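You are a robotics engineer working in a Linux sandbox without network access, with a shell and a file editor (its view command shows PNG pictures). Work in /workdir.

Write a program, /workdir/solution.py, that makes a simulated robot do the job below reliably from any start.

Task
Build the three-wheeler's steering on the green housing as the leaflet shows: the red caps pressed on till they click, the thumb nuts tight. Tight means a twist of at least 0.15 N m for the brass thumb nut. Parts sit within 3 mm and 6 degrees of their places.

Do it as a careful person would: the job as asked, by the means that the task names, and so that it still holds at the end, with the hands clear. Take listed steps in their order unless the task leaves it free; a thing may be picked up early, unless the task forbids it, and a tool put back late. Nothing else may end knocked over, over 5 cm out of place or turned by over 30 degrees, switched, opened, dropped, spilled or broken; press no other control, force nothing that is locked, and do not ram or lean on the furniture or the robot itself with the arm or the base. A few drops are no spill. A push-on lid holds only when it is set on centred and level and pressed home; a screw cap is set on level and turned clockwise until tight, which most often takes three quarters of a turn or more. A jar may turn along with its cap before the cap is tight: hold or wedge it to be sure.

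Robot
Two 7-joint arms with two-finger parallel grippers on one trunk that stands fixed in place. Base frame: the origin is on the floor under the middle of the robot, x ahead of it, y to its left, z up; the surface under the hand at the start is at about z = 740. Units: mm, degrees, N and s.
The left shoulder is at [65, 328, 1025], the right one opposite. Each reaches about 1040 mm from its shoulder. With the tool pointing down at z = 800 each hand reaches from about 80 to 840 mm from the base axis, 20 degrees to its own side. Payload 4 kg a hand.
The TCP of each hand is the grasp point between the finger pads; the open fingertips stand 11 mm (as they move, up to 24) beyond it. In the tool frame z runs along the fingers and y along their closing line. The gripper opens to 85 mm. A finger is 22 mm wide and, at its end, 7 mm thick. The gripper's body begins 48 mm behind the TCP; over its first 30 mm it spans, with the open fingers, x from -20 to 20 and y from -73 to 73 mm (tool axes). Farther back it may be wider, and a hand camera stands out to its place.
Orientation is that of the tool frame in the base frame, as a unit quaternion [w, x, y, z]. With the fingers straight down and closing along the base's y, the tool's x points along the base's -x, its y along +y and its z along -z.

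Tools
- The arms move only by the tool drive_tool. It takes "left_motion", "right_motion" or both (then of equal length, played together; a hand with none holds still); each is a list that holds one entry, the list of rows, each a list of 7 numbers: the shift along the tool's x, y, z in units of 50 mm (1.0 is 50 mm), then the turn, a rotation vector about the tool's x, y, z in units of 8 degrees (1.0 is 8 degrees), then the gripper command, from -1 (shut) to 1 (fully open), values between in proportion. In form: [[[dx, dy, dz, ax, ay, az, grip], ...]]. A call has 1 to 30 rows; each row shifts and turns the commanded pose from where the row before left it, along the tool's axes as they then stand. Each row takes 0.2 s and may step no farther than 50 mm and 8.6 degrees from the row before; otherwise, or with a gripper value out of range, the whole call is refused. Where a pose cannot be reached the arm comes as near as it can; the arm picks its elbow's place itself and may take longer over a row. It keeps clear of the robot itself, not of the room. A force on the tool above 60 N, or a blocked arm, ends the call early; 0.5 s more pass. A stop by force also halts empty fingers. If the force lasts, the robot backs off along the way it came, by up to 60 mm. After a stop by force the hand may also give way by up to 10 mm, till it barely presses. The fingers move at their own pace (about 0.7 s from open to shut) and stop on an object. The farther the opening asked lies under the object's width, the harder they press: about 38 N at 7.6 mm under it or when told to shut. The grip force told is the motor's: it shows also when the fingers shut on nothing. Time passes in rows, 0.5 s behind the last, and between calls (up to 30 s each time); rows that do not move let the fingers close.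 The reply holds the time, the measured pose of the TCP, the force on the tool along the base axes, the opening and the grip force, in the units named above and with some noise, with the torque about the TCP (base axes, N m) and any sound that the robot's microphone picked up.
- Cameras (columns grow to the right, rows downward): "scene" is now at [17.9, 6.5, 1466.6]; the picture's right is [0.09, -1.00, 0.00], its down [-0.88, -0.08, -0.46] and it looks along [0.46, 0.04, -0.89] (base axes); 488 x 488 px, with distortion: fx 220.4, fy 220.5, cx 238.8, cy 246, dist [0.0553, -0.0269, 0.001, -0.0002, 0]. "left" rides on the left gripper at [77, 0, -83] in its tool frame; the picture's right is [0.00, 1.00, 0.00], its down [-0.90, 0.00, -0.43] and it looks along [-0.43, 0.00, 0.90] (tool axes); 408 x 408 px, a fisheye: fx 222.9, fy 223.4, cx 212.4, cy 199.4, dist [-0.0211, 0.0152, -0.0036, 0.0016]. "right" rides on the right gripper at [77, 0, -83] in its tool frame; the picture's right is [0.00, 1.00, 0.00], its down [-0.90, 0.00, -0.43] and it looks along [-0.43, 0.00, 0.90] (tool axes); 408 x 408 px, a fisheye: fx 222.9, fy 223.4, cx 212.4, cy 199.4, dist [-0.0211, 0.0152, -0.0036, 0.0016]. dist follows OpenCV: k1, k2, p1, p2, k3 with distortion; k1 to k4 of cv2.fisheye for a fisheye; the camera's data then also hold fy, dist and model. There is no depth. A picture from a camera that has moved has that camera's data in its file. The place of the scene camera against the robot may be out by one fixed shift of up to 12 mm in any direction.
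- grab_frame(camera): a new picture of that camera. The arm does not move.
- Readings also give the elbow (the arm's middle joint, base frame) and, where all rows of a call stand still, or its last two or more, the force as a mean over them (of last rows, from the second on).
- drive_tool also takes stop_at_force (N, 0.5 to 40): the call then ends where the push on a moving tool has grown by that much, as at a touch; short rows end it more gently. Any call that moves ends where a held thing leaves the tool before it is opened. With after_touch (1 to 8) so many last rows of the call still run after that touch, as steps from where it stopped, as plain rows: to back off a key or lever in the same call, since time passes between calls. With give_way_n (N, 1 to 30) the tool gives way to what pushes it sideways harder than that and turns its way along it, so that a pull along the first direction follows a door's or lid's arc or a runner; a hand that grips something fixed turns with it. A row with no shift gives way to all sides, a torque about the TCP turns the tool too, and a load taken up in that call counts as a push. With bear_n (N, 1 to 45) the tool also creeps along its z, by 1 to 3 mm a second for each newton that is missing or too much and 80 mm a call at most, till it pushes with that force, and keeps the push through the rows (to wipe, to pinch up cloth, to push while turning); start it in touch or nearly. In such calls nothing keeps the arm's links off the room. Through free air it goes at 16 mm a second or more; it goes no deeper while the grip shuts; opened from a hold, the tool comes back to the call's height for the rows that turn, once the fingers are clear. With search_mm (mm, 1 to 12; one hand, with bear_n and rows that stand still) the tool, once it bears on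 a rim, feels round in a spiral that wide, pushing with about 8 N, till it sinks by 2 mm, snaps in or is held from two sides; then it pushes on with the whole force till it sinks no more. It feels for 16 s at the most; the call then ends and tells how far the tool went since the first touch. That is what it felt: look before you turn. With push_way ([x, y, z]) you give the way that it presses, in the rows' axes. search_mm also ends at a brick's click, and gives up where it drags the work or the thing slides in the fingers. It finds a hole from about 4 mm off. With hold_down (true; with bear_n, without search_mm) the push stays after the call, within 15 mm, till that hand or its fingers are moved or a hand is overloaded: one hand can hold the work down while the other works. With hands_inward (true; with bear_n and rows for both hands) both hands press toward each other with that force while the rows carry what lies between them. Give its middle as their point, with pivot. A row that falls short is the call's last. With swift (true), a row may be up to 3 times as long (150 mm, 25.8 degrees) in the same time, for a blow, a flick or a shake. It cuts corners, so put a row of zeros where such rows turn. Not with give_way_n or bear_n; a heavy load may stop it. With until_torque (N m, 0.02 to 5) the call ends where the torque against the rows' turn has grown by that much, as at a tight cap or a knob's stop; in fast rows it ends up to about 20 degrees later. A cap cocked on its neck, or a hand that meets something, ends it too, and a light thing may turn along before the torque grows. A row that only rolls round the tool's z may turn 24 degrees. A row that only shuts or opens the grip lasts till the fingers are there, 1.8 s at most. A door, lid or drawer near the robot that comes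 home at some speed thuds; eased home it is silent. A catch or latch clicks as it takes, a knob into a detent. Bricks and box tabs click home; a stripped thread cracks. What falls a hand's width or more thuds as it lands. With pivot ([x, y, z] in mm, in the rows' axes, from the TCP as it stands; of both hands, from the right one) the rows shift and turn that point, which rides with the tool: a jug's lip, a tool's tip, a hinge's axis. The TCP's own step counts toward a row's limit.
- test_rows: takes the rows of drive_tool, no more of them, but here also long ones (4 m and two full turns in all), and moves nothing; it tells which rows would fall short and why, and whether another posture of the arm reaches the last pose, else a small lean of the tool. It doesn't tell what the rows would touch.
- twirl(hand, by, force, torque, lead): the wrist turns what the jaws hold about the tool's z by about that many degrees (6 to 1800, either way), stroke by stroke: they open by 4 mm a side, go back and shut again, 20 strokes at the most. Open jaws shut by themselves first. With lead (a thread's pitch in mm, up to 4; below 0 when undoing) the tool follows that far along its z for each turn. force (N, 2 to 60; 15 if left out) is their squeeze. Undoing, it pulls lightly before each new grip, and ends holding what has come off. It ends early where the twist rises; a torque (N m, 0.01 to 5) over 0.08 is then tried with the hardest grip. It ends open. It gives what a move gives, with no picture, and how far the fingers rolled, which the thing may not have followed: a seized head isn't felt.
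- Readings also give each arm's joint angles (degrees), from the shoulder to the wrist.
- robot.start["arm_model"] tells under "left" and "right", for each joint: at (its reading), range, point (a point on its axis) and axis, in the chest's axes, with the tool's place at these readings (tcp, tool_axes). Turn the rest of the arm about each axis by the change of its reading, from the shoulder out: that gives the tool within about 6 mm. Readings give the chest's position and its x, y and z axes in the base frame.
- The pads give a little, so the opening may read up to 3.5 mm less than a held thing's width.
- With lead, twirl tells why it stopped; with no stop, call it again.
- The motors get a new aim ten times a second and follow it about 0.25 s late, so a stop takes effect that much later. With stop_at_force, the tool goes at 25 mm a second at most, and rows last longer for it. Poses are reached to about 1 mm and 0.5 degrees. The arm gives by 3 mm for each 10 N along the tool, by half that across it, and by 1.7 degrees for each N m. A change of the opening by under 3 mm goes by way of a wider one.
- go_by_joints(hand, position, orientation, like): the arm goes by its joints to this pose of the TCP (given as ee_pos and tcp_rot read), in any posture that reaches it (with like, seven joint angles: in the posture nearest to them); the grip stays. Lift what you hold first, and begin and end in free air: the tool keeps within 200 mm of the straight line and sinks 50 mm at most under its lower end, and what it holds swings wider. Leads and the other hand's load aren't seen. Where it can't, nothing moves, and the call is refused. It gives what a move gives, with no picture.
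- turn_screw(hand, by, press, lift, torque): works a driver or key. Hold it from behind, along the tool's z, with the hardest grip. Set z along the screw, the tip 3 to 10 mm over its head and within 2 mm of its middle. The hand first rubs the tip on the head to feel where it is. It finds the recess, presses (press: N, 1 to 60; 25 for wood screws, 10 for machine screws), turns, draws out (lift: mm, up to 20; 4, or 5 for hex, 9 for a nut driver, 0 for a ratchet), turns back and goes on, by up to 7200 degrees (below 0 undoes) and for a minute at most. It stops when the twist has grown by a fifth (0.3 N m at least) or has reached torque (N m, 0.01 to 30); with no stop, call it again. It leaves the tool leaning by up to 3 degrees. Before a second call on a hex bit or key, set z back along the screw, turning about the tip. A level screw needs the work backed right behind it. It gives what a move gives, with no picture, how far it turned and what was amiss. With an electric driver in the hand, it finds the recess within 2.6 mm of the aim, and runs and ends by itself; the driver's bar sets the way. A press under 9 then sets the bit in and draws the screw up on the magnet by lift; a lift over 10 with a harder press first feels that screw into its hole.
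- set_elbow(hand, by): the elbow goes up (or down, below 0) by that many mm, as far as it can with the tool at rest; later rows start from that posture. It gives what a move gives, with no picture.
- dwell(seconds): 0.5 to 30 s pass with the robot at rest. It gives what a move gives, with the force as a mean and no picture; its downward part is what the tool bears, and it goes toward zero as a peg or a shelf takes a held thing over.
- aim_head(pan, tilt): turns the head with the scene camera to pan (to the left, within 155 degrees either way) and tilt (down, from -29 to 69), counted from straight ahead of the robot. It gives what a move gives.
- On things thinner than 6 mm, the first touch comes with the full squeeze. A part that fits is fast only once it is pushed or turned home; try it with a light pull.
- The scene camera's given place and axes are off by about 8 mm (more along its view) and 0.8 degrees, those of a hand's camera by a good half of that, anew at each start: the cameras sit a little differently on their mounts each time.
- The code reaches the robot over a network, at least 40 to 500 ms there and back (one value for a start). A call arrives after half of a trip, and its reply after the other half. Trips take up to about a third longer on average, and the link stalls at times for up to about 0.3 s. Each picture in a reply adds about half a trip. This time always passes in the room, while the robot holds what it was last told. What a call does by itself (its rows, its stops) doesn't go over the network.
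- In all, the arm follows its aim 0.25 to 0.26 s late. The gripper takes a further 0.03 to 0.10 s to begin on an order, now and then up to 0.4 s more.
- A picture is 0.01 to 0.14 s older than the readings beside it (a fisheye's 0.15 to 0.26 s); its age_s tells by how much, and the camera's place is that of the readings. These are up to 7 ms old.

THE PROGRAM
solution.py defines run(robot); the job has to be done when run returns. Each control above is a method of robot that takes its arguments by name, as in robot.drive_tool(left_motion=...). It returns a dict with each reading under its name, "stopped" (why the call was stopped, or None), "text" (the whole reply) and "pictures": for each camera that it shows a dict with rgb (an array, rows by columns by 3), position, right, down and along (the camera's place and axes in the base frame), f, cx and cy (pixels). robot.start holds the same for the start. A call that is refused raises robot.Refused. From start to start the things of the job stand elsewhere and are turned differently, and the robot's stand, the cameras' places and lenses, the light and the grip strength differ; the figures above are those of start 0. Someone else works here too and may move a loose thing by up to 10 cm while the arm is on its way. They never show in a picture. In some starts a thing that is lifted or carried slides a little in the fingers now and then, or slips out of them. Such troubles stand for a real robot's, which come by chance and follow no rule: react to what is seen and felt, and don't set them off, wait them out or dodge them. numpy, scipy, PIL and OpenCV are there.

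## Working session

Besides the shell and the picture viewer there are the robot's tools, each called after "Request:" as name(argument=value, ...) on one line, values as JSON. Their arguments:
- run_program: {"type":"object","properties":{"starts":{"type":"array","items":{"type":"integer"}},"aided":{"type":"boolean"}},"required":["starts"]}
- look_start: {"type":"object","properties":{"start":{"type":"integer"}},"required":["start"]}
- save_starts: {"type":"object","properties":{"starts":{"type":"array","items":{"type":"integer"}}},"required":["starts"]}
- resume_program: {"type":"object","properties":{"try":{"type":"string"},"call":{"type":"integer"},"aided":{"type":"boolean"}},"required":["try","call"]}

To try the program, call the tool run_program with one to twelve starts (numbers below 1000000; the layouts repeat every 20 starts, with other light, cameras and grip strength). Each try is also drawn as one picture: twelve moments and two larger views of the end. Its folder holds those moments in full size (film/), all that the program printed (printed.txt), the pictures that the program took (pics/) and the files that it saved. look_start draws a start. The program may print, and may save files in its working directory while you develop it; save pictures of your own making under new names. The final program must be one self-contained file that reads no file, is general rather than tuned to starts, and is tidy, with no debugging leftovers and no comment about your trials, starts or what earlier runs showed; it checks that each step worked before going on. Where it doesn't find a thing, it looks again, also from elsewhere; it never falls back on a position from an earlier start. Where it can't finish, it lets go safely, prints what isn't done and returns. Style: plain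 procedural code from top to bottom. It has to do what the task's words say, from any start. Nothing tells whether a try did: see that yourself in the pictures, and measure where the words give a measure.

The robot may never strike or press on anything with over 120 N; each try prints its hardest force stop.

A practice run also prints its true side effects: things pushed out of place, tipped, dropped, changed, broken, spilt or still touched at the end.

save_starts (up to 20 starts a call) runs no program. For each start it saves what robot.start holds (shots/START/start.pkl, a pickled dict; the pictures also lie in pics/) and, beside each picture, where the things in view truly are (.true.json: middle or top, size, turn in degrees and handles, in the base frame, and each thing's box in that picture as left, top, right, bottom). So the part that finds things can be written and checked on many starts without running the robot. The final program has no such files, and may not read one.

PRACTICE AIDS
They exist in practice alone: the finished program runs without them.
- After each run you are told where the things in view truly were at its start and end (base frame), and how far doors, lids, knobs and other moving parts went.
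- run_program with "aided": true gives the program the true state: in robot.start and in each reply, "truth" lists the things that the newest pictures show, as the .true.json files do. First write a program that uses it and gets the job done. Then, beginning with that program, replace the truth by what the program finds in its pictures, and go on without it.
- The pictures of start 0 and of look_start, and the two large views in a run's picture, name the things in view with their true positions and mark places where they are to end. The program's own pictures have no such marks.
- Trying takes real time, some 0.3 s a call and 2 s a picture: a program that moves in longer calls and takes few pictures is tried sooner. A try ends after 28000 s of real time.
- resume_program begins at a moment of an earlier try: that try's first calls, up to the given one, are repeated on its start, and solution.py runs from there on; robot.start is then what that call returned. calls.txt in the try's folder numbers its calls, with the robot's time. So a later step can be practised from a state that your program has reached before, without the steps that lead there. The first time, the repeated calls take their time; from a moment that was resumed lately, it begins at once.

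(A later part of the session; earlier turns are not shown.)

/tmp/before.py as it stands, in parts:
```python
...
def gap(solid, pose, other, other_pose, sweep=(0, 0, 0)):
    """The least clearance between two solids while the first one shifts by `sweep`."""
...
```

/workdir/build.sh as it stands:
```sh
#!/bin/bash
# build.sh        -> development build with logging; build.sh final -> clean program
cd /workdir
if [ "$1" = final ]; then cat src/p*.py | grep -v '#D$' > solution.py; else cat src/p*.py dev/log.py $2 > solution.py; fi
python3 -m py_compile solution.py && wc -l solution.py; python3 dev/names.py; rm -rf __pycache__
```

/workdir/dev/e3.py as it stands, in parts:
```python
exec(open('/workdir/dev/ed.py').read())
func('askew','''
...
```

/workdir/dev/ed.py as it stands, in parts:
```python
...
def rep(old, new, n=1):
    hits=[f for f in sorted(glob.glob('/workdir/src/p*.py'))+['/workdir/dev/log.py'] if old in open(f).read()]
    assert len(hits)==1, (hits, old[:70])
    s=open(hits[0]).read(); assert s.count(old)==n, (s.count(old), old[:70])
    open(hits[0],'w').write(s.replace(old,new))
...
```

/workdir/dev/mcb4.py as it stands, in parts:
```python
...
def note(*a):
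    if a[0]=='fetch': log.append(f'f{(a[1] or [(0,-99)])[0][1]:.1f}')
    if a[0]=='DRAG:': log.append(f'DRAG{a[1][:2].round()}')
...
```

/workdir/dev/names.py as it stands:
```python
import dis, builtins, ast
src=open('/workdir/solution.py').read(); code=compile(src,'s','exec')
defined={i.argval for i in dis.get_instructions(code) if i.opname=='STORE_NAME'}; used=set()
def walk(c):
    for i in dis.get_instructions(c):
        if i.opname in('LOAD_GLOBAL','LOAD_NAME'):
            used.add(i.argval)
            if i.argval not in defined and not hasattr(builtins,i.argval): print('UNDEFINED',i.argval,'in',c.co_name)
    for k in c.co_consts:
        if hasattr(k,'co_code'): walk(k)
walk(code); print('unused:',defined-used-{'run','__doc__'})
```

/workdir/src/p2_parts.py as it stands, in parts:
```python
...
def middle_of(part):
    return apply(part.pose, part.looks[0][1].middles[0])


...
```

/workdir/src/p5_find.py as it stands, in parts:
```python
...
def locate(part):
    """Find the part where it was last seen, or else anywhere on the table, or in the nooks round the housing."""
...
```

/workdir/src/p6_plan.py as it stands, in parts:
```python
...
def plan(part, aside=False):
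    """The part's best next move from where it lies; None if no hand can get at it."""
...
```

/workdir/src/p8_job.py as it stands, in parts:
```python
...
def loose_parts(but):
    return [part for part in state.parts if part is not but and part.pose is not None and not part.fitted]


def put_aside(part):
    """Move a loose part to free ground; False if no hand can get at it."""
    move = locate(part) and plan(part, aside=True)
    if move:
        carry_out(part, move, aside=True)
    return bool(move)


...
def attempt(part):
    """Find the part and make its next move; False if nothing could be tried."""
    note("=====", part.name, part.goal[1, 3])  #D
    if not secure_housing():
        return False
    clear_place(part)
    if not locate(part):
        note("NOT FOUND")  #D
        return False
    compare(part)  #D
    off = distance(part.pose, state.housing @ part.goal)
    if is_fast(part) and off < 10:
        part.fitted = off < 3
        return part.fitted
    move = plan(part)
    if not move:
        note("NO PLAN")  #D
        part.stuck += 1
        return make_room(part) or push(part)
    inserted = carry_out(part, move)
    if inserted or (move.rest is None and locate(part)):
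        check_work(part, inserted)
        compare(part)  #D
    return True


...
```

```bash
cd /workdir && grep -n "^def " src/p4_vision.py && sed -n '/^def look(/,/^def [a-z_]*(/p' src/p4_vision.py && sed -n '/^def overview(/,/^def [a-z_]*(/p' src/p4_vision.py && sed -n '/^def verdict(/,/^def best_fit(/p' src/p4_vision.py; cat dev/log.py | head -80; grep -n "misses\|stuck" src/p2_parts.py
```

```text
3:def ramp(value, low, high):
11:def colour_map(view, colour, glints=True):
41:def place_camera(view):
49:def take_view(arm):
62:def bulge(view, off_axis):
68:def project(view, points):
75:def rays(view, pixels):
83:def sample(image, pixels, how=cv2.INTER_LINEAR):
87:def in_sight(view, points, things):
98:def outline(view, solid, pose, spacing):
123:def match_edges(view, looks, pose, things, reach):
156:def edge_equations(edges, centre, reach):
163:def verdict(pose, edges):
169:def judge(views, looks, pose, things):
173:def fit(views, looks, pose, things, slack, reaches=(6, 4, 3, 2, 2), axes=np.eye(3)):
194:def best_fit(views, looks, guesses, things, slack, reaches):
200:def by_evidence(found):
212:def spot_housing():
231:def camera_pose(target, away, heading, pitch):
237:def look(arm, target, away, heading, pitch, past=(), others=()):
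258:def patches(view, colour, mask=True):
266:def at_height(view, ray, height):
270:def guess_housing(views, slack):
277:def balance_colours(arm, views):
286:def adjust_mount(arm, views):
306:def calibrate(arm):
318:def overview(arm):
324:def wake(robot):
def look(arm, target, away, heading, pitch, past=(), others=()):
    """A view of the target, from the nearest place to the wished one that is clear and in reach.

    If it can, the camera sees past the things in `past`, and from another side than in the `others`.
    """
    things, target = surroundings(), np.array(target, float)
    changes = np.array([(dh, dp, da) for dh in range(-180, 180, 15)
                        for dp in range(-30, 50, 8) for da in (0, 40, 90, 160)])
    poses = np.array([camera_pose(target, away + da, heading + dh, pitch + dp) for dh, dp, da in changes])
    eyes = poses[:, :3] @ [*CAMERA_PLACE, 1]
    poor = hidden(target + 2 * Z, eyes, past, 0)
    for view in others:
        poor |= unit(eyes - target) @ unit(view.eye - target) > 0.965
    for pose in poses[np.argsort(np.abs(changes) @ [1 / 2, 1, 1 / 3] + 70 * poor, kind="stable")]:
        if strain(arm, pose) < 0.8 and min(clearance(s, pose, things, 100 * Z) for s in hand_solids(85)) > 18:
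            arm.opening = 85.0
            travel(arm, pose)
            break
    return take_view(arm)


def patches(view, colour, mask=True):
def overview(arm):
    """Views that cover this arm's half of the table."""
    return [look(arm, (x, y * arm.side, TABLE_Z), 330, 180, pitch)
            for x, y, pitch in ((40, 200, 92), (230, 340, 92), (40, 420, 92), (-150, 420, 66), (-150, 170, 66))]


def wake(robot):
def verdict(pose, edges):
    """A pose with the share of its visible outline that has an edge, and the evidence in sum."""
    matched = np.sum(edges[:, 7] * np.exp(-0.5 * (edges[:, 6] / 0.9) ** 2))
    return SimpleNamespace(pose=pose, share=matched / max(len(edges), 12), evidence=matched - 0.4 * len(edges))


def judge(views, looks, pose, things):
    return verdict(pose, np.vstack([match_edges(view, looks, pose, things, 2) for view in views]))


def fit(views, looks, pose, things, slack, reaches=(6, 4, 3, 2, 2), axes=np.eye(3)):
    """Move a pose until its outline lies on the pictures' edges, and judge it.

    `slack` tells how far it may well be off, along the three axes and about them.
    """
    to_board = np.kron(np.eye(2), axes) * slack
    moved = np.zeros(6)
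    for reach in reaches:
        edges = np.vstack([match_edges(view, looks, pose, things, reach) for view in views])
        centre = apply(pose, looks[0][1].middles[0])
        for _ in range(3):
            slopes, misfits = edge_equations(edges, centre, reach)
            slopes = slopes @ to_board
            step = np.linalg.solve(slopes.T @ slopes + np.eye(6), slopes.T @ misfits - moved)
            moved += step
            shift, roll = np.split(to_board @ step, 2)
            edges[:, 6] -= np.sum(edges[:, 3:6] * (shift + np.cross(np.radians(roll), edges[:, :3] - centre)), axis=1)
            pose = shifted(turned_about(pose, centre, turn(roll)), shift)
    return judge(views, looks, pose, things)


def best_fit(views, looks, guesses, things, slack, reaches):


# ---- development logging (not part of the final program)
import pickle, time, os, copy
np.set_printoptions(suppress=True, precision=1, linewidth=200)
DEV = SimpleNamespace(f=open('log.txt', 'w', buffering=1), calls=0, truth=[], views=[], marks=[], pics=0)
def fmt(a):
    if isinstance(a, (float, np.floating)): return f'{a:.2f}'
    if isinstance(a, tuple): return '(' + ' '.join(map(fmt, a)) + ')'
    return str(a)
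def note(*a): print(f"{state.reading['time']:7.1f} #{DEV.calls}", *map(fmt, a), file=DEV.f)
def delta(frame, a, b): return np.r_[(b[:3, 3] - a[:3, 3]) @ frame[:3, :3], turn_vector(b[:3, :3] @ a[:3, :3].T) @ frame[:3, :3]]
def compare(part):
    if part.pose is None: return note('  ?', part.name, 'MISSING')
    q = part.solid.points; c = apply(part.pose, (q.min(0) + q.max(0)) / 2); arm = nearest_arm(c)
    ts = [(apply(inverse(arm.board), t['centre']), t) for t in DEV.truth if part.name in t['name']]
    extra = ()
    if ts:
        tc, t = min(ts, key=lambda x: np.linalg.norm(x[0] - c)); extra = ('truth', tc, 'err', c - tc, 'tilt', t['tilt'], 'yaw', t['yaw'])
    note('  ?', part.name, c, 'tilt', round(np.degrees(np.arccos(np.clip(part.pose[2, 2], -1, 1)))), part.pose[2, :3], *extra)
def mark(view, part):
    if holding(view.arm):
        q = part.solid.points; c = apply(part.pose, (q.min(0) + q.max(0)) / 2)
        ts = [(apply(inverse(view.arm.board), t['centre']), t) for t in DEV.last if part.name in t['name']]
        if ts:
            tc, t = min(ts, key=lambda x: np.linalg.norm(x[0] - c))
            note('  intool', part.name, apply(inverse(view.tool), tc), 'err', (c - tc) @ view.tool[:3, :3], 'tilt', round(np.degrees(np.arccos(np.clip(part.pose[2, 2], -1, 1)))), t['tilt'])
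    DEV.marks.append(dict(n=view.n, part=[p is part for p in state.parts].index(True), poses=[p.pose for p in state.parts], housing=state.housing))
def snapshot():
    return dict(arms=state.arms, cloth=state.cloth, housing=state.housing, parts=[(p.pose, p.fitted) for p in state.parts], calls=DEV.calls)
def dump():
    pickle.dump(dict(snapshot(), views=DEV.views, marks=DEV.marks), open('data.pkl', 'wb'))
def checkpoint(part):
    k = [p is part for p in state.parts].index(True); note('checkpoint', k)
    pickle.dump(snapshot(), open(f'cp{k}.pkl', 'wb')); dump()
class Spy:
    def __init__(self, robot): self.r = robot; self.start = robot.start; self.Refused = robot.Refused
    def __getattr__(self, name):
        def call(**kw):
            DEV.calls += 1
            r = getattr(self.r, name)(**kw)
            if name == 'grab_frame':
                DEV.pics += 1
                new = [t for t in r.get('truth', []) if 'tilt' in t]
                for n in {t['name'] for t in new}:
                    mine = [t for t in new if t['name'] == n]; old = [t for t in DEV.truth if t['name'] == n]
                    old = [o for o in old if all(np.linalg.norm(np.subtract(o['centre'], t['centre'])) > 10 for t in mine)]
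                    DEV.truth = [t for t in DEV.truth if t['name'] != n] + (mine + old)[:2]
                DEV.last = new
            else:
                heard = [l for l in r['text'].splitlines() if l.startswith('heard')]
                if heard or (r['stopped'] and 'as much as was asked' not in r['stopped'] and 'it sank and' not in r['stopped']): note('   !', name, heard, (r['stopped'] or '')[:90], r['left_ft_force'], r['right_ft_force'])
            return r
        return call
_take_view = take_view
def take_view(arm):
    v = _take_view(arm); v.n = len(DEV.views)
    DEV.views.append(dict(side=arm.side, call=DEV.calls, pic=DEV.pics, truth=DEV.last, poses=[p.pose for p in state.parts], housing=state.housing, **{k: getattr(v, k) for k in ('axes', 'raw_tool', 'opening', 'focal', 'centre', 'dist')}))
    return v
_examine = examine
def examine(part, place, *a):
    ok = _examine(part, place, *a); note('examined', part.name, place, ok); return ok
_run = run
def run(robot):
    try: _run(Spy(robot))
    finally: dump(); note('END cpu', time.process_time())
65:                           pose=None, hold=None, misses=0, stuck=0, tries=[], fast=False, fitted=False)
```

```bash
cd /workdir && export OMP_NUM_THREADS=1 OPENBLAS_NUM_THREADS=1 && cat dev/ed.py && python3 - <<'E'
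exec(open('dev/ed.py').read())
rep('''def put_aside(part):''','''def find_neighbours(part):
    """Look anew for the loose parts round this one, since any of them may have been moved into the fingers' way."""
    for other in loose_parts(part):
        if other.pose is not None and gap(other.solid, other.pose, part.solid, part.pose) < 130:
            before = middle_of(other)  #D
            locate(other)
            note("NEIGHBOUR:", other.name, before, None if other.pose is None else middle_of(other))  #D


def put_aside(part):''')
rep('''        return part.fitted
    move = plan(part)
''','''        return part.fitted
    if part.misses:
        find_neighbours(part)
    move = plan(part)
''')
E
./build.sh; diff src src_034
```

```text
import glob
def rep(old, new, n=1):
    hits=[f for f in sorted(glob.glob('/workdir/src/p*.py'))+['/workdir/dev/log.py'] if old in open(f).read()]
    assert len(hits)==1, (hits, old[:70])
    s=open(hits[0]).read(); assert s.count(old)==n, (s.count(old), old[:70])
    open(hits[0],'w').write(s.replace(old,new))
def func(name, new):
    """replace a whole top-level function"""
    hits=[f for f in sorted(glob.glob('/workdir/src/p*.py')) if f'\ndef {name}(' in open(f).read()]
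    assert len(hits)==1, (hits, name)
    s=open(hits[0]).read(); i=s.index(f'\ndef {name}(')+1; j=s.find('\n\n\n',i); j=len(s) if j<0 else j
    open(hits[0],'w').write(s[:i]+new.strip('\n')+(s[j:] or '\n') if new.strip() else s[:i]+s[j+3:])
2288 solution.py
unused: {'copy', 'os'}
diff src/p8_job.py src_034/p8_job.py
43,51d42
< def find_neighbours(part):
<     """Look anew for the loose parts round this one, since any of them may have been moved into the fingers' way."""
<     for other in loose_parts(part):
<         if other.pose is not None and gap(other.solid, other.pose, part.solid, part.pose) < 130:
<             before = middle_of(other)  #D
<             locate(other)
<             note("NEIGHBOUR:", other.name, before, None if other.pose is None else middle_of(other))  #D
< 
< 
94,95d84
<     if part.misses:
<         find_neighbours(part)
```

```bash
cd /workdir && python3 - <<'E'
exec(open('dev/ed.py').read())
rep('''if other.pose is not None and gap(other.solid, other.pose, part.solid, part.pose) < 130:''','''if gap(other.solid, other.pose, part.solid, part.pose) < 130:''')
E
./build.sh
```

```text
2288 solution.py
unused: {'os', 'copy'}
```

Request:
run_program(starts=[166,172,173,174,175,176,177,178,179,180,181,182])

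```text
start 166: the program ran to its end; ended at 1627 s after 657 calls; force stops 0; side effects: none; picture: runs/035_start166/film.png
truly, at the start (base frame, mm): white nylon bush middle [516.0, 281.0, 762.0], turned -90.0 degrees; pink wheel knuckle middle [636.0, 421.0, 782.0], turned 18.0 degrees; yellow return block middle [676.0, 3.0, 760.0], turned 6.0 degrees; white nylon bush middle [516.0, -109.0, 762.0], turned -90.0 degrees; pink wheel knuckle middle [624.0, -179.0, 782.0], turned 81.0 degrees; yellow return block middle [678.0, 153.0, 760.0], turned -27.0 degrees; silver track rod middle [726.0, 191.0, 772.0], turned -90.0 degrees; blue clamp plate middle [726.0, -19.0, 766.0], turned -90.0 degrees; orange reflector middle [605.0, -23.0, 766.0], turned -138.0 degrees; red push-on cap middle [516.0, 341.0, 766.0], turned 90.0 degrees; brass thumb nut middle [516.0, 401.0, 766.0], turned 90.0 degrees; red push-on cap middle [516.0, -169.0, 766.0], turned 90.0 degrees; brass thumb nut middle [516.0, -229.0, 766.0], turned 90.0 degrees; green steering housing middle [587.0, 86.0, 811.0], turned -90.0 degrees; steering board middle [616.0, 86.0, 776.0], turned -90.0 degrees
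truly, at the end (base frame, mm): pink wheel knuckle middle [581.0, 178.0, 807.0], turned -89.0 degrees; yellow return block middle [536.0, 67.0, 800.0], turned 91.0 degrees; pink wheel knuckle middle [584.0, -7.0, 807.0], turned -88.0 degrees; yellow return block middle [536.0, 103.0, 800.0], turned -90.0 degrees; silver track rod middle [536.0, 85.0, 813.0], turned -89.0 degrees; blue clamp plate middle [587.0, 87.0, 825.0], turned -89.0 degrees; orange reflector middle [509.0, 85.0, 806.0], turned -90.0 degrees; red push-on cap middle [535.0, 153.0, 821.0], turned 93.0 degrees; brass thumb nut middle [586.0, 118.0, 835.0], turned 65.0 degrees; red push-on cap middle [537.0, 16.0, 821.0], turned 172.0 degrees; brass thumb nut middle [586.0, 54.0, 835.0], turned 57.0 degrees; green steering housing middle [588.0, 86.0, 811.0], turned -89.0 degrees; red towel middle [425.0, -659.0, 759.0], its own corners [[329.0, -710.0, 758.0], [354.0, -578.0, 743.0], [364.0, -581.0, 758.0], [449.0, -730.0, 781.0]], 29% lying open; steering board middle [616.0, 86.0, 776.0], turned -90.0 degrees
The steering is built.

start 172: the program ran to its end; ended at 1865 s after 794 calls; force stops 0; side effects: none; picture: runs/035_start172/film.png
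truly, at the start (base frame, mm): white nylon bush middle [516.0, 181.0, 762.0], turned -90.0 degrees; pink wheel knuckle middle [616.0, 159.0, 782.0], turned -57.0 degrees; yellow return block middle [509.0, 357.0, 760.0], turned 4.0 degrees; white nylon bush middle [516.0, -209.0, 762.0], turned -90.0 degrees; pink wheel knuckle middle [881.0, -252.0, 770.0], turned -32.0 degrees; yellow return block middle [678.0, -94.0, 760.0], turned -179.0 degrees; silver track rod middle [689.0, 339.0, 769.0], turned -124.0 degrees; blue clamp plate middle [726.0, -119.0, 766.0], turned -90.0 degrees; orange reflector middle [611.0, -320.0, 766.0], turned 178.0 degrees; red push-on cap middle [516.0, 241.0, 766.0], turned 90.0 degrees; brass thumb nut middle [516.0, 301.0, 766.0], turned 90.0 degrees; red push-on cap middle [516.0, -269.0, 766.0], turned 90.0 degrees; brass thumb nut middle [516.0, -329.0, 766.0], turned 90.0 degrees; green steering housing middle [588.0, -14.0, 811.0], turned -90.0 degrees; steering board middle [616.0, -14.0, 776.0], turned -90.0 degrees; steering leaflet middle [878.0, -14.0, 873.0], turned -90.0 degrees
truly, at the end (base frame, mm): pink wheel knuckle middle [583.0, 79.0, 807.0], turned -90.0 degrees; yellow return block middle [536.0, 4.0, 800.0], turned -90.0 degrees; pink wheel knuckle middle [583.0, -106.0, 807.0], turned -89.0 degrees; yellow return block middle [537.0, -32.0, 800.0], turned -90.0 degrees; silver track rod middle [536.0, -14.0, 813.0], turned -90.0 degrees; blue clamp plate middle [586.0, -13.0, 825.0], turned -90.0 degrees; orange reflector middle [509.0, -14.0, 806.0], turned 90.0 degrees; red push-on cap middle [536.0, 55.0, 821.0], turned 113.0 degrees; brass thumb nut middle [586.0, 18.0, 835.0], turned 65.0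 degrees; red push-on cap middle [536.0, -83.0, 821.0], turned 168.0 degrees; brass thumb nut middle [586.0, -46.0, 835.0], turned 64.0 degrees
The steering is built.

start 173: the program ran to its end; ended at 1628 s after 667 calls; force stops 0; side effects: none; picture: runs/035_start173/film.png
truly, at the start (base frame, mm): white nylon bush middle [566.0, 281.0, 762.0], turned -90.0 degrees; pink wheel knuckle middle [749.0, 411.0, 801.0], turned -26.0 degrees; yellow return block middle [611.0, -22.0, 760.0], turned -83.0 degrees; white nylon bush middle [566.0, -109.0, 762.0], turned -90.0 degrees; pink wheel knuckle middle [669.0, -368.0, 772.0], turned -99.0 degrees; yellow return block middle [502.0, -35.0, 748.0], turned -120.0 degrees; silver track rod middle [604.0, 271.0, 769.0], turned 92.0 degrees; blue clamp plate middle [776.0, -19.0, 766.0], turned -90.0 degrees; orange reflector middle [473.0, -115.0, 754.0], turned -74.0 degrees; red push-on cap middle [566.0, 341.0, 766.0], turned 90.0 degrees; brass thumb nut middle [566.0, 401.0, 766.0], turned 90.0 degrees; red push-on cap middle [566.0, -169.0, 766.0], turned 90.0 degrees; brass thumb nut middle [566.0, -229.0, 766.0], turned 90.0 degrees; green steering housing middle [638.0, 86.0, 811.0], turned -90.0 degrees
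truly, at the end (base frame, mm): pink wheel knuckle middle [631.0, 178.0, 807.0], turned -89.0 degrees; yellow return block middle [586.0, 103.0, 800.0], turned 90.0 degrees; pink wheel knuckle middle [633.0, -7.0, 807.0], turned -88.0 degrees; yellow return block middle [586.0, 67.0, 800.0], turned -90.0 degrees; silver track rod middle [586.0, 85.0, 813.0], turned -90.0 degrees; blue clamp plate middle [636.0, 86.0, 825.0], turned -90.0 degrees; orange reflector middle [558.0, 85.0, 806.0], turned -89.0 degrees; red push-on cap middle [585.0, 154.0, 821.0], turned 95.0 degrees; brass thumb nut middle [636.0, 118.0, 835.0], turned 54.0 degrees; red push-on cap middle [586.0, 16.0, 821.0], turned 168.0 degrees; brass thumb nut middle [636.0, 54.0, 835.0], turned 44.0 degrees; red towel middle [475.0, -659.0, 759.0], its own corners [[379.0, -710.0, 758.0], [404.0, -578.0, 743.0], [414.0, -581.0, 758.0], [499.0, -731.0, 781.0]], 29% lying open; green steering housing middle [637.0, 86.0, 811.0], turned -90.0 degrees
The steering is built.

start 174: the program ran to its end; ended at 1418 s after 604 calls; force stops 0; side effects: none; picture: runs/035_start174/film.png
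truly, at the start (base frame, mm): white nylon bush middle [516.0, 181.0, 762.0], turned -90.0 degrees; pink wheel knuckle middle [744.0, 341.0, 777.0], turned -180.0 degrees; yellow return block middle [435.0, -84.0, 748.0], turned -8.0 degrees; white nylon bush middle [516.0, -209.0, 762.0], turned -90.0 degrees; pink wheel knuckle middle [649.0, -263.0, 793.0], turned 178.0 degrees; yellow return block middle [694.0, -402.0, 755.0], turned -57.0 degrees; silver track rod middle [726.0, 91.0, 772.0], turned -90.0 degrees; blue clamp plate middle [726.0, -119.0, 766.0], turned -90.0 degrees; orange reflector middle [790.0, -317.0, 754.0], turned -2.0 degrees; red push-on cap middle [516.0, 241.0, 766.0], turned 90.0 degrees; brass thumb nut middle [516.0, 301.0, 766.0], turned 90.0 degrees; red push-on cap middle [516.0, -269.0, 766.0], turned 90.0 degrees; brass thumb nut middle [516.0, -329.0, 766.0], turned 90.0 degrees; green steering housing middle [588.0, -14.0, 811.0], turned -90.0 degrees; steering board middle [616.0, -14.0, 776.0], turned -90.0 degrees
truly, at the end (base frame, mm): pink wheel knuckle middle [583.0, 79.0, 807.0], turned -91.0 degrees; yellow return block middle [536.0, 5.0, 800.0], turned -90.0 degrees; pink wheel knuckle middle [582.0, -106.0, 807.0], turned -90.0 degrees; yellow return block middle [536.0, -31.0, 800.0], turned 89.0 degrees; silver track rod middle [536.0, -13.0, 813.0], turned -91.0 degrees; blue clamp plate middle [586.0, -14.0, 825.0], turned -90.0 degrees; orange reflector middle [508.0, -13.0, 806.0], turned 89.0 degrees; red push-on cap middle [536.0, 56.0, 821.0], turned 109.0 degrees; brass thumb nut middle [586.0, 18.0, 835.0], turned 59.0 degrees; red push-on cap middle [535.0, -82.0, 821.0], turned 151.0 degrees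; brass thumb nut middle [586.0, -46.0, 835.0], turned 48.0 degrees
The steering is built.

start 175: the program ran to its end; ended at 1546 s after 571 calls; force stops 0; side effects: none; picture: runs/035_start175/film.png
truly, at the start (base frame, mm): white nylon bush middle [516.0, 231.0, 762.0], turned -90.0 degrees; pink wheel knuckle middle [746.0, 395.0, 777.0], turned -96.0 degrees; yellow return block middle [589.0, 369.0, 760.0], turned -141.0 degrees; white nylon bush middle [516.0, -159.0, 762.0], turned -90.0 degrees; pink wheel knuckle middle [702.0, -301.0, 782.0], turned 101.0 degrees; yellow return block middle [498.0, -375.0, 748.0], turned 9.0 degrees; silver track rod middle [726.0, 141.0, 772.0], turned -90.0 degrees; blue clamp plate middle [726.0, -69.0, 766.0], turned -90.0 degrees; orange reflector middle [759.0, -191.0, 766.0], turned -177.0 degrees; red push-on cap middle [516.0, 291.0, 766.0], turned 90.0 degrees; brass thumb nut middle [516.0, 351.0, 766.0], turned 90.0 degrees; red push-on cap middle [516.0, -219.0, 766.0], turned 90.0 degrees; brass thumb nut middle [516.0, -279.0, 766.0], turned 90.0 degrees; green steering housing middle [587.0, 36.0, 811.0], turned -90.0 degrees; steering board middle [616.0, 36.0, 776.0], turned -90.0 degrees
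truly, at the end (base frame, mm): pink wheel knuckle middle [581.0, 129.0, 807.0], turned -89.0 degrees; yellow return block middle [536.0, 54.0, 800.0], turned -89.0 degrees; pink wheel knuckle middle [584.0, -56.0, 807.0], turned -89.0 degrees; yellow return block middle [536.0, 17.0, 800.0], turned -89.0 degrees; silver track rod middle [536.0, 35.0, 813.0], turned -89.0 degrees; blue clamp plate middle [586.0, 36.0, 825.0], turned -90.0 degrees; orange reflector middle [508.0, 35.0, 806.0], turned -89.0 degrees; red push-on cap middle [535.0, 104.0, 821.0], turned 114.0 degrees; brass thumb nut middle [586.0, 68.0, 835.0], turned 64.0 degrees; red push-on cap middle [537.0, -33.0, 821.0], turned 158.0 degrees; brass thumb nut middle [586.0, 4.0, 835.0], turned 56.0 degrees; green steering housing middle [588.0, 36.0, 811.0], turned -89.0 degrees; red towel middle [425.0, -709.0, 759.0], its own corners [[329.0, -760.0, 758.0], [354.0, -628.0, 743.0], [364.0, -631.0, 758.0], [449.0, -780.0, 781.0]], 29% lying open
The steering is built.

start 176: the program ran to its end; ended at 1626 s after 671 calls; force stops 0; side effects: none; picture: runs/035_start176/film.png
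truly, at the start (base frame, mm): white nylon bush middle [516.0, 231.0, 762.0], turned -90.0 degrees; pink wheel knuckle middle [626.0, 382.0, 782.0], turned -161.0 degrees; yellow return block middle [442.0, 184.0, 748.0], turned 87.0 degrees; white nylon bush middle [516.0, -159.0, 762.0], turned -90.0 degrees; pink wheel knuckle middle [607.0, -187.0, 782.0], turned -95.0 degrees; yellow return block middle [652.0, -26.0, 760.0], turned -165.0 degrees; silver track rod middle [672.0, 191.0, 770.0], turned -16.0 degrees; blue clamp plate middle [726.0, -69.0, 766.0], turned -90.0 degrees; orange reflector middle [442.0, 10.0, 743.0], turned 44.0 degrees; red push-on cap middle [516.0, 291.0, 766.0], turned 90.0 degrees; brass thumb nut middle [516.0, 351.0, 766.0], turned 90.0 degrees; red push-on cap middle [516.0, -219.0, 766.0], turned 90.0 degrees; brass thumb nut middle [516.0, -279.0, 766.0], turned 90.0 degrees; green steering housing middle [588.0, 36.0, 811.0], turned -90.0 degrees; steering board middle [616.0, 36.0, 776.0], turned -90.0 degrees
truly, at the end (base frame, mm): pink wheel knuckle middle [581.0, 128.0, 807.0], turned -89.0 degrees; yellow return block middle [536.0, 53.0, 800.0], turned 91.0 degrees; pink wheel knuckle middle [584.0, -57.0, 807.0], turned -88.0 degrees; yellow return block middle [536.0, 17.0, 800.0], turned 91.0 degrees; silver track rod middle [536.0, 35.0, 813.0], turned -89.0 degrees; blue clamp plate middle [586.0, 36.0, 825.0], turned -89.0 degrees; orange reflector middle [508.0, 35.0, 806.0], turned 91.0 degrees; red push-on cap middle [535.0, 103.0, 821.0], turned 103.0 degrees; brass thumb nut middle [586.0, 68.0, 835.0], turned 66.0 degrees; red push-on cap middle [537.0, -34.0, 821.0], turned 159.0 degrees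; brass thumb nut middle [586.0, 4.0, 835.0], turned 69.0 degrees; green steering housing middle [588.0, 36.0, 811.0], turned -89.0 degrees
The steering is built.

start 177: the program ran to its end; ended at 1640 s after 628 calls; force stops 0; side effects: none; picture: runs/035_start177/film.png
truly, at the start (base frame, mm): white nylon bush middle [566.0, 281.0, 762.0], turned -90.0 degrees; pink wheel knuckle middle [665.0, 295.0, 782.0], turned 83.0 degrees; yellow return block middle [498.0, 29.0, 748.0], turned -91.0 degrees; white nylon bush middle [566.0, -109.0, 762.0], turned -90.0 degrees; pink wheel knuckle middle [685.0, -103.0, 782.0], turned -118.0 degrees; yellow return block middle [544.0, -313.0, 748.0], turned 160.0 degrees; silver track rod middle [786.0, 168.0, 772.0], turned -76.0 degrees; blue clamp plate middle [776.0, -19.0, 766.0], turned -90.0 degrees; orange reflector middle [832.0, -197.0, 754.0], turned 75.0 degrees; red push-on cap middle [566.0, 341.0, 766.0], turned 90.0 degrees; brass thumb nut middle [566.0, 401.0, 766.0], turned 90.0 degrees; red push-on cap middle [566.0, -169.0, 766.0], turned 90.0 degrees; brass thumb nut middle [566.0, -229.0, 766.0], turned 90.0 degrees; green steering housing middle [638.0, 86.0, 811.0], turned -90.0 degrees; steering board middle [666.0, 86.0, 776.0], turned -90.0 degrees
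truly, at the end (base frame, mm): pink wheel knuckle middle [633.0, 178.0, 807.0], turned -91.0 degrees; yellow return block middle [586.0, 104.0, 800.0], turned -91.0 degrees; pink wheel knuckle middle [632.0, -7.0, 807.0], turned -90.0 degrees; yellow return block middle [586.0, 68.0, 800.0], turned 90.0 degrees; silver track rod middle [586.0, 86.0, 813.0], turned -90.0 degrees; blue clamp plate middle [637.0, 86.0, 825.0], turned -90.0 degrees; orange reflector middle [558.0, 86.0, 806.0], turned 90.0 degrees; red push-on cap middle [587.0, 155.0, 821.0], turned 97.0 degrees; brass thumb nut middle [636.0, 118.0, 835.0], turned 70.0 degrees; red push-on cap middle [586.0, 17.0, 821.0], turned 165.0 degrees; brass thumb nut middle [636.0, 54.0, 835.0], turned 82.0 degrees; red towel middle [475.0, -659.0, 759.0], its own corners [[379.0, -710.0, 758.0], [404.0, -578.0, 743.0], [414.0, -581.0, 758.0], [499.0, -731.0, 781.0]], 29% lying open; green steering housing middle [638.0, 86.0, 811.0], turned -90.0 degrees
The steering is built.

start 178: the program ran to its end; ended at 1535 s after 623 calls; force stops 0; side effects: none; picture: runs/035_start178/film.png
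truly, at the start (base frame, mm): white nylon bush middle [516.0, 181.0, 762.0], turned -90.0 degrees; pink wheel knuckle middle [785.0, 396.0, 773.0], turned 84.0 degrees; yellow return block middle [488.0, -102.0, 760.0], turned -176.0 degrees; white nylon bush middle [516.0, -209.0, 762.0], turned -90.0 degrees; pink wheel knuckle middle [614.0, -285.0, 782.0], turned 175.0 degrees; yellow return block middle [662.0, -200.0, 760.0], turned 167.0 degrees; silver track rod middle [724.0, 61.0, 772.0], turned 91.0 degrees; blue clamp plate middle [726.0, -119.0, 766.0], turned -90.0 degrees; orange reflector middle [549.0, -131.0, 766.0], turned 127.0 degrees; red push-on cap middle [516.0, 241.0, 766.0], turned 90.0 degrees; brass thumb nut middle [516.0, 301.0, 766.0], turned 90.0 degrees; red push-on cap middle [516.0, -269.0, 766.0], turned 90.0 degrees; brass thumb nut middle [516.0, -329.0, 766.0], turned 90.0 degrees; green steering housing middle [588.0, -14.0, 811.0], turned -90.0 degrees; steering board middle [616.0, -14.0, 776.0], turned -90.0 degrees
truly, at the end (base frame, mm): pink wheel knuckle middle [581.0, 79.0, 807.0], turned -90.0 degrees; yellow return block middle [536.0, 4.0, 800.0], turned 91.0 degrees; pink wheel knuckle middle [583.0, -106.0, 807.0], turned -89.0 degrees; yellow return block middle [536.0, -33.0, 800.0], turned -89.0 degrees; silver track rod middle [536.0, -15.0, 813.0], turned 90.0 degrees; blue clamp plate middle [586.0, -13.0, 825.0], turned -89.0 degrees; orange reflector middle [508.0, -15.0, 806.0], turned 91.0 degrees; red push-on cap middle [535.0, 54.0, 821.0], turned 105.0 degrees; brass thumb nut middle [586.0, 18.0, 835.0], turned 43.0 degrees; red push-on cap middle [537.0, -83.0, 821.0], turned 169.0 degrees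; brass thumb nut middle [586.0, -46.0, 835.0], turned 66.0 degrees
The steering is built.

start 179: the program ran to its end; ended at 1603 s after 689 calls; force stops 0; side effects: none; picture: runs/035_start179/film.png
truly, at the start (base frame, mm): white nylon bush middle [516.0, 231.0, 762.0], turned -90.0 degrees; pink wheel knuckle middle [664.0, 485.0, 770.0], turned -41.0 degrees; yellow return block middle [484.0, 186.0, 760.0], turned -88.0 degrees; white nylon bush middle [516.0, -159.0, 762.0], turned -90.0 degrees; pink wheel knuckle middle [803.0, -341.0, 772.0], turned 109.0 degrees; yellow return block middle [527.0, -366.0, 748.0], turned -124.0 degrees; silver track rod middle [726.0, 141.0, 772.0], turned -90.0 degrees; blue clamp plate middle [726.0, -69.0, 766.0], turned -90.0 degrees; orange reflector middle [417.0, -243.0, 754.0], turned 70.0 degrees; red push-on cap middle [516.0, 291.0, 766.0], turned 90.0 degrees; brass thumb nut middle [516.0, 351.0, 766.0], turned 90.0 degrees; red push-on cap middle [516.0, -219.0, 766.0], turned 90.0 degrees; brass thumb nut middle [516.0, -279.0, 766.0], turned 90.0 degrees; green steering housing middle [587.0, 36.0, 811.0], turned -90.0 degrees; steering board middle [616.0, 36.0, 776.0], turned -90.0 degrees
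truly, at the end (base frame, mm): pink wheel knuckle middle [581.0, 129.0, 807.0], turned -89.0 degrees; yellow return block middle [536.0, 54.0, 800.0], turned -89.0 degrees; pink wheel knuckle middle [584.0, -56.0, 807.0], turned -89.0 degrees; yellow return block middle [536.0, 18.0, 800.0], turned -89.0 degrees; silver track rod middle [536.0, 35.0, 813.0], turned -90.0 degrees; blue clamp plate middle [585.0, 37.0, 825.0], turned -89.0 degrees; orange reflector middle [508.0, 35.0, 806.0], turned 90.0 degrees; red push-on cap middle [535.0, 104.0, 821.0], turned 100.0 degrees; brass thumb nut middle [586.0, 68.0, 835.0], turned 66.0 degrees; red push-on cap middle [537.0, -33.0, 821.0], turned 179.0 degrees; brass thumb nut middle [586.0, 4.0, 835.0], turned 72.0 degrees; green steering housing middle [587.0, 36.0, 811.0], turned -89.0 degrees; red towel middle [425.0, -709.0, 759.0], its own corners [[329.0, -760.0, 758.0], [354.0, -628.0, 743.0], [364.0, -631.0, 758.0], [449.0, -780.0, 781.0]], 29% lying open
The steering is built.

start 180: the program ran to its end; ended at 1921 s after 758 calls; force stops 0; side effects: none; picture: runs/035_start180/film.png
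truly, at the start (base frame, mm): white nylon bush middle [566.0, 331.0, 762.0], turned -90.0 degrees; pink wheel knuckle middle [792.0, 595.0, 770.0], turned -103.0 degrees; yellow return block middle [847.0, 374.0, 748.0], turned -150.0 degrees; white nylon bush middle [566.0, -59.0, 762.0], turned -90.0 degrees; pink wheel knuckle middle [496.0, -316.0, 772.0], turned 120.0 degrees; yellow return block middle [709.0, 6.0, 760.0], turned 58.0 degrees; silver track rod middle [683.0, 276.0, 769.0], turned -13.0 degrees; blue clamp plate middle [776.0, 31.0, 766.0], turned -90.0 degrees; orange reflector middle [725.0, 72.0, 766.0], turned -179.0 degrees; red push-on cap middle [566.0, 391.0, 766.0], turned 90.0 degrees; brass thumb nut middle [566.0, 451.0, 766.0], turned 90.0 degrees; red push-on cap middle [566.0, -119.0, 766.0], turned 90.0 degrees; brass thumb nut middle [566.0, -179.0, 766.0], turned 90.0 degrees; green steering housing middle [638.0, 136.0, 811.0], turned -90.0 degrees; steering board middle [666.0, 136.0, 776.0], turned -90.0 degrees
truly, at the end (base frame, mm): pink wheel knuckle middle [633.0, 229.0, 807.0], turned -91.0 degrees; yellow return block middle [586.0, 154.0, 800.0], turned -91.0 degrees; pink wheel knuckle middle [632.0, 44.0, 807.0], turned -90.0 degrees; yellow return block middle [586.0, 118.0, 800.0], turned 89.0 degrees; silver track rod middle [586.0, 137.0, 813.0], turned 89.0 degrees; blue clamp plate middle [637.0, 136.0, 825.0], turned -91.0 degrees; orange reflector middle [558.0, 137.0, 806.0], turned 89.0 degrees; red push-on cap middle [587.0, 205.0, 821.0], turned 90.0 degrees; brass thumb nut middle [636.0, 168.0, 835.0], turned 70.0 degrees; red push-on cap middle [585.0, 68.0, 821.0], turned 139.0 degrees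; brass thumb nut middle [636.0, 104.0, 835.0], turned 81.0 degrees; red towel middle [475.0, -609.0, 759.0], its own corners [[379.0, -660.0, 758.0], [404.0, -528.0, 743.0], [414.0, -531.0, 758.0], [499.0, -681.0, 781.0]], 29% lying open; green steering housing middle [638.0, 136.0, 811.0], turned -91.0 degrees
The steering is built.

start 181: the program ran to its end; ended at 1724 s after 698 calls; force stops 0; side effects: none; picture: runs/035_start181/film.png
truly, at the start (base frame, mm): white nylon bush middle [616.0, 231.0, 762.0], turned -90.0 degrees; pink wheel knuckle middle [560.0, 181.0, 777.0], turned -11.0 degrees; yellow return block middle [637.0, -68.0, 760.0], turned -149.0 degrees; white nylon bush middle [616.0, -159.0, 762.0], turned -90.0 degrees; pink wheel knuckle middle [701.0, -278.0, 782.0], turned 12.0 degrees; yellow return block middle [518.0, -259.0, 748.0], turned -56.0 degrees; silver track rod middle [826.0, 141.0, 772.0], turned -90.0 degrees; blue clamp plate middle [826.0, -69.0, 766.0], turned -90.0 degrees; orange reflector middle [700.0, -178.0, 766.0], turned -179.0 degrees; red push-on cap middle [616.0, 291.0, 766.0], turned 90.0 degrees; brass thumb nut middle [616.0, 351.0, 766.0], turned 90.0 degrees; red push-on cap middle [616.0, -219.0, 766.0], turned 90.0 degrees; brass thumb nut middle [616.0, -279.0, 766.0], turned 90.0 degrees; green steering housing middle [688.0, 36.0, 811.0], turned -90.0 degrees; steering board middle [716.0, 36.0, 776.0], turned -90.0 degrees
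truly, at the end (base frame, mm): pink wheel knuckle middle [682.0, 129.0, 807.0], turned -90.0 degrees; yellow return block middle [636.0, 53.0, 800.0], turned 90.0 degrees; pink wheel knuckle middle [683.0, -56.0, 807.0], turned -89.0 degrees; yellow return block middle [636.0, 17.0, 800.0], turned -90.0 degrees; silver track rod middle [636.0, 36.0, 813.0], turned -90.0 degrees; blue clamp plate middle [686.0, 36.0, 825.0], turned -90.0 degrees; orange reflector middle [609.0, 35.0, 806.0], turned 90.0 degrees; red push-on cap middle [635.0, 105.0, 821.0], turned 100.0 degrees; brass thumb nut middle [686.0, 68.0, 835.0], turned 65.0 degrees; red push-on cap middle [636.0, -33.0, 821.0], turned 162.0 degrees; brass thumb nut middle [686.0, 4.0, 835.0], turned 142.0 degrees
The steering is built.

start 182: the program ran to its end; ended at 1813 s after 734 calls; force stops 0; side effects: none; picture: runs/035_start182/film.png
truly, at the start (base frame, mm): white nylon bush middle [566.0, 231.0, 762.0], turned -90.0 degrees; pink wheel knuckle middle [796.0, 519.0, 769.0], turned -2.0 degrees; yellow return block middle [524.0, 124.0, 760.0], turned -66.0 degrees; white nylon bush middle [566.0, -159.0, 762.0], turned -90.0 degrees; pink wheel knuckle middle [693.0, -305.0, 782.0], turned -7.0 degrees; yellow return block middle [628.0, -281.0, 760.0], turned -90.0 degrees; silver track rod middle [621.0, 457.0, 750.0], turned -18.0 degrees; blue clamp plate middle [776.0, -69.0, 766.0], turned -90.0 degrees; orange reflector middle [470.0, -15.0, 754.0], turned -177.0 degrees; red push-on cap middle [566.0, 291.0, 766.0], turned 90.0 degrees; brass thumb nut middle [566.0, 351.0, 766.0], turned 90.0 degrees; red push-on cap middle [566.0, -219.0, 766.0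], turned 90.0 degrees; brass thumb nut middle [566.0, -279.0, 766.0], turned 90.0 degrees; green steering housing middle [637.0, 36.0, 811.0], turned -90.0 degrees
truly, at the end (base frame, mm): pink wheel knuckle middle [632.0, 129.0, 807.0], turned -89.0 degrees; yellow return block middle [586.0, 54.0, 800.0], turned -90.0 degrees; pink wheel knuckle middle [634.0, -56.0, 807.0], turned -89.0 degrees; yellow return block middle [587.0, 18.0, 800.0], turned 90.0 degrees; silver track rod middle [586.0, 36.0, 813.0], turned -90.0 degrees; blue clamp plate middle [637.0, 36.0, 825.0], turned -89.0 degrees; orange reflector middle [558.0, 36.0, 806.0], turned -90.0 degrees; red push-on cap middle [586.0, 104.0, 821.0], turned 106.0 degrees; brass thumb nut middle [636.0, 68.0, 835.0], turned -129.0 degrees; red push-on cap middle [587.0, -33.0, 821.0], turned 162.0 degrees; brass thumb nut middle [636.0, 4.0, 835.0], turned 66.0 degrees
The steering is built.
```

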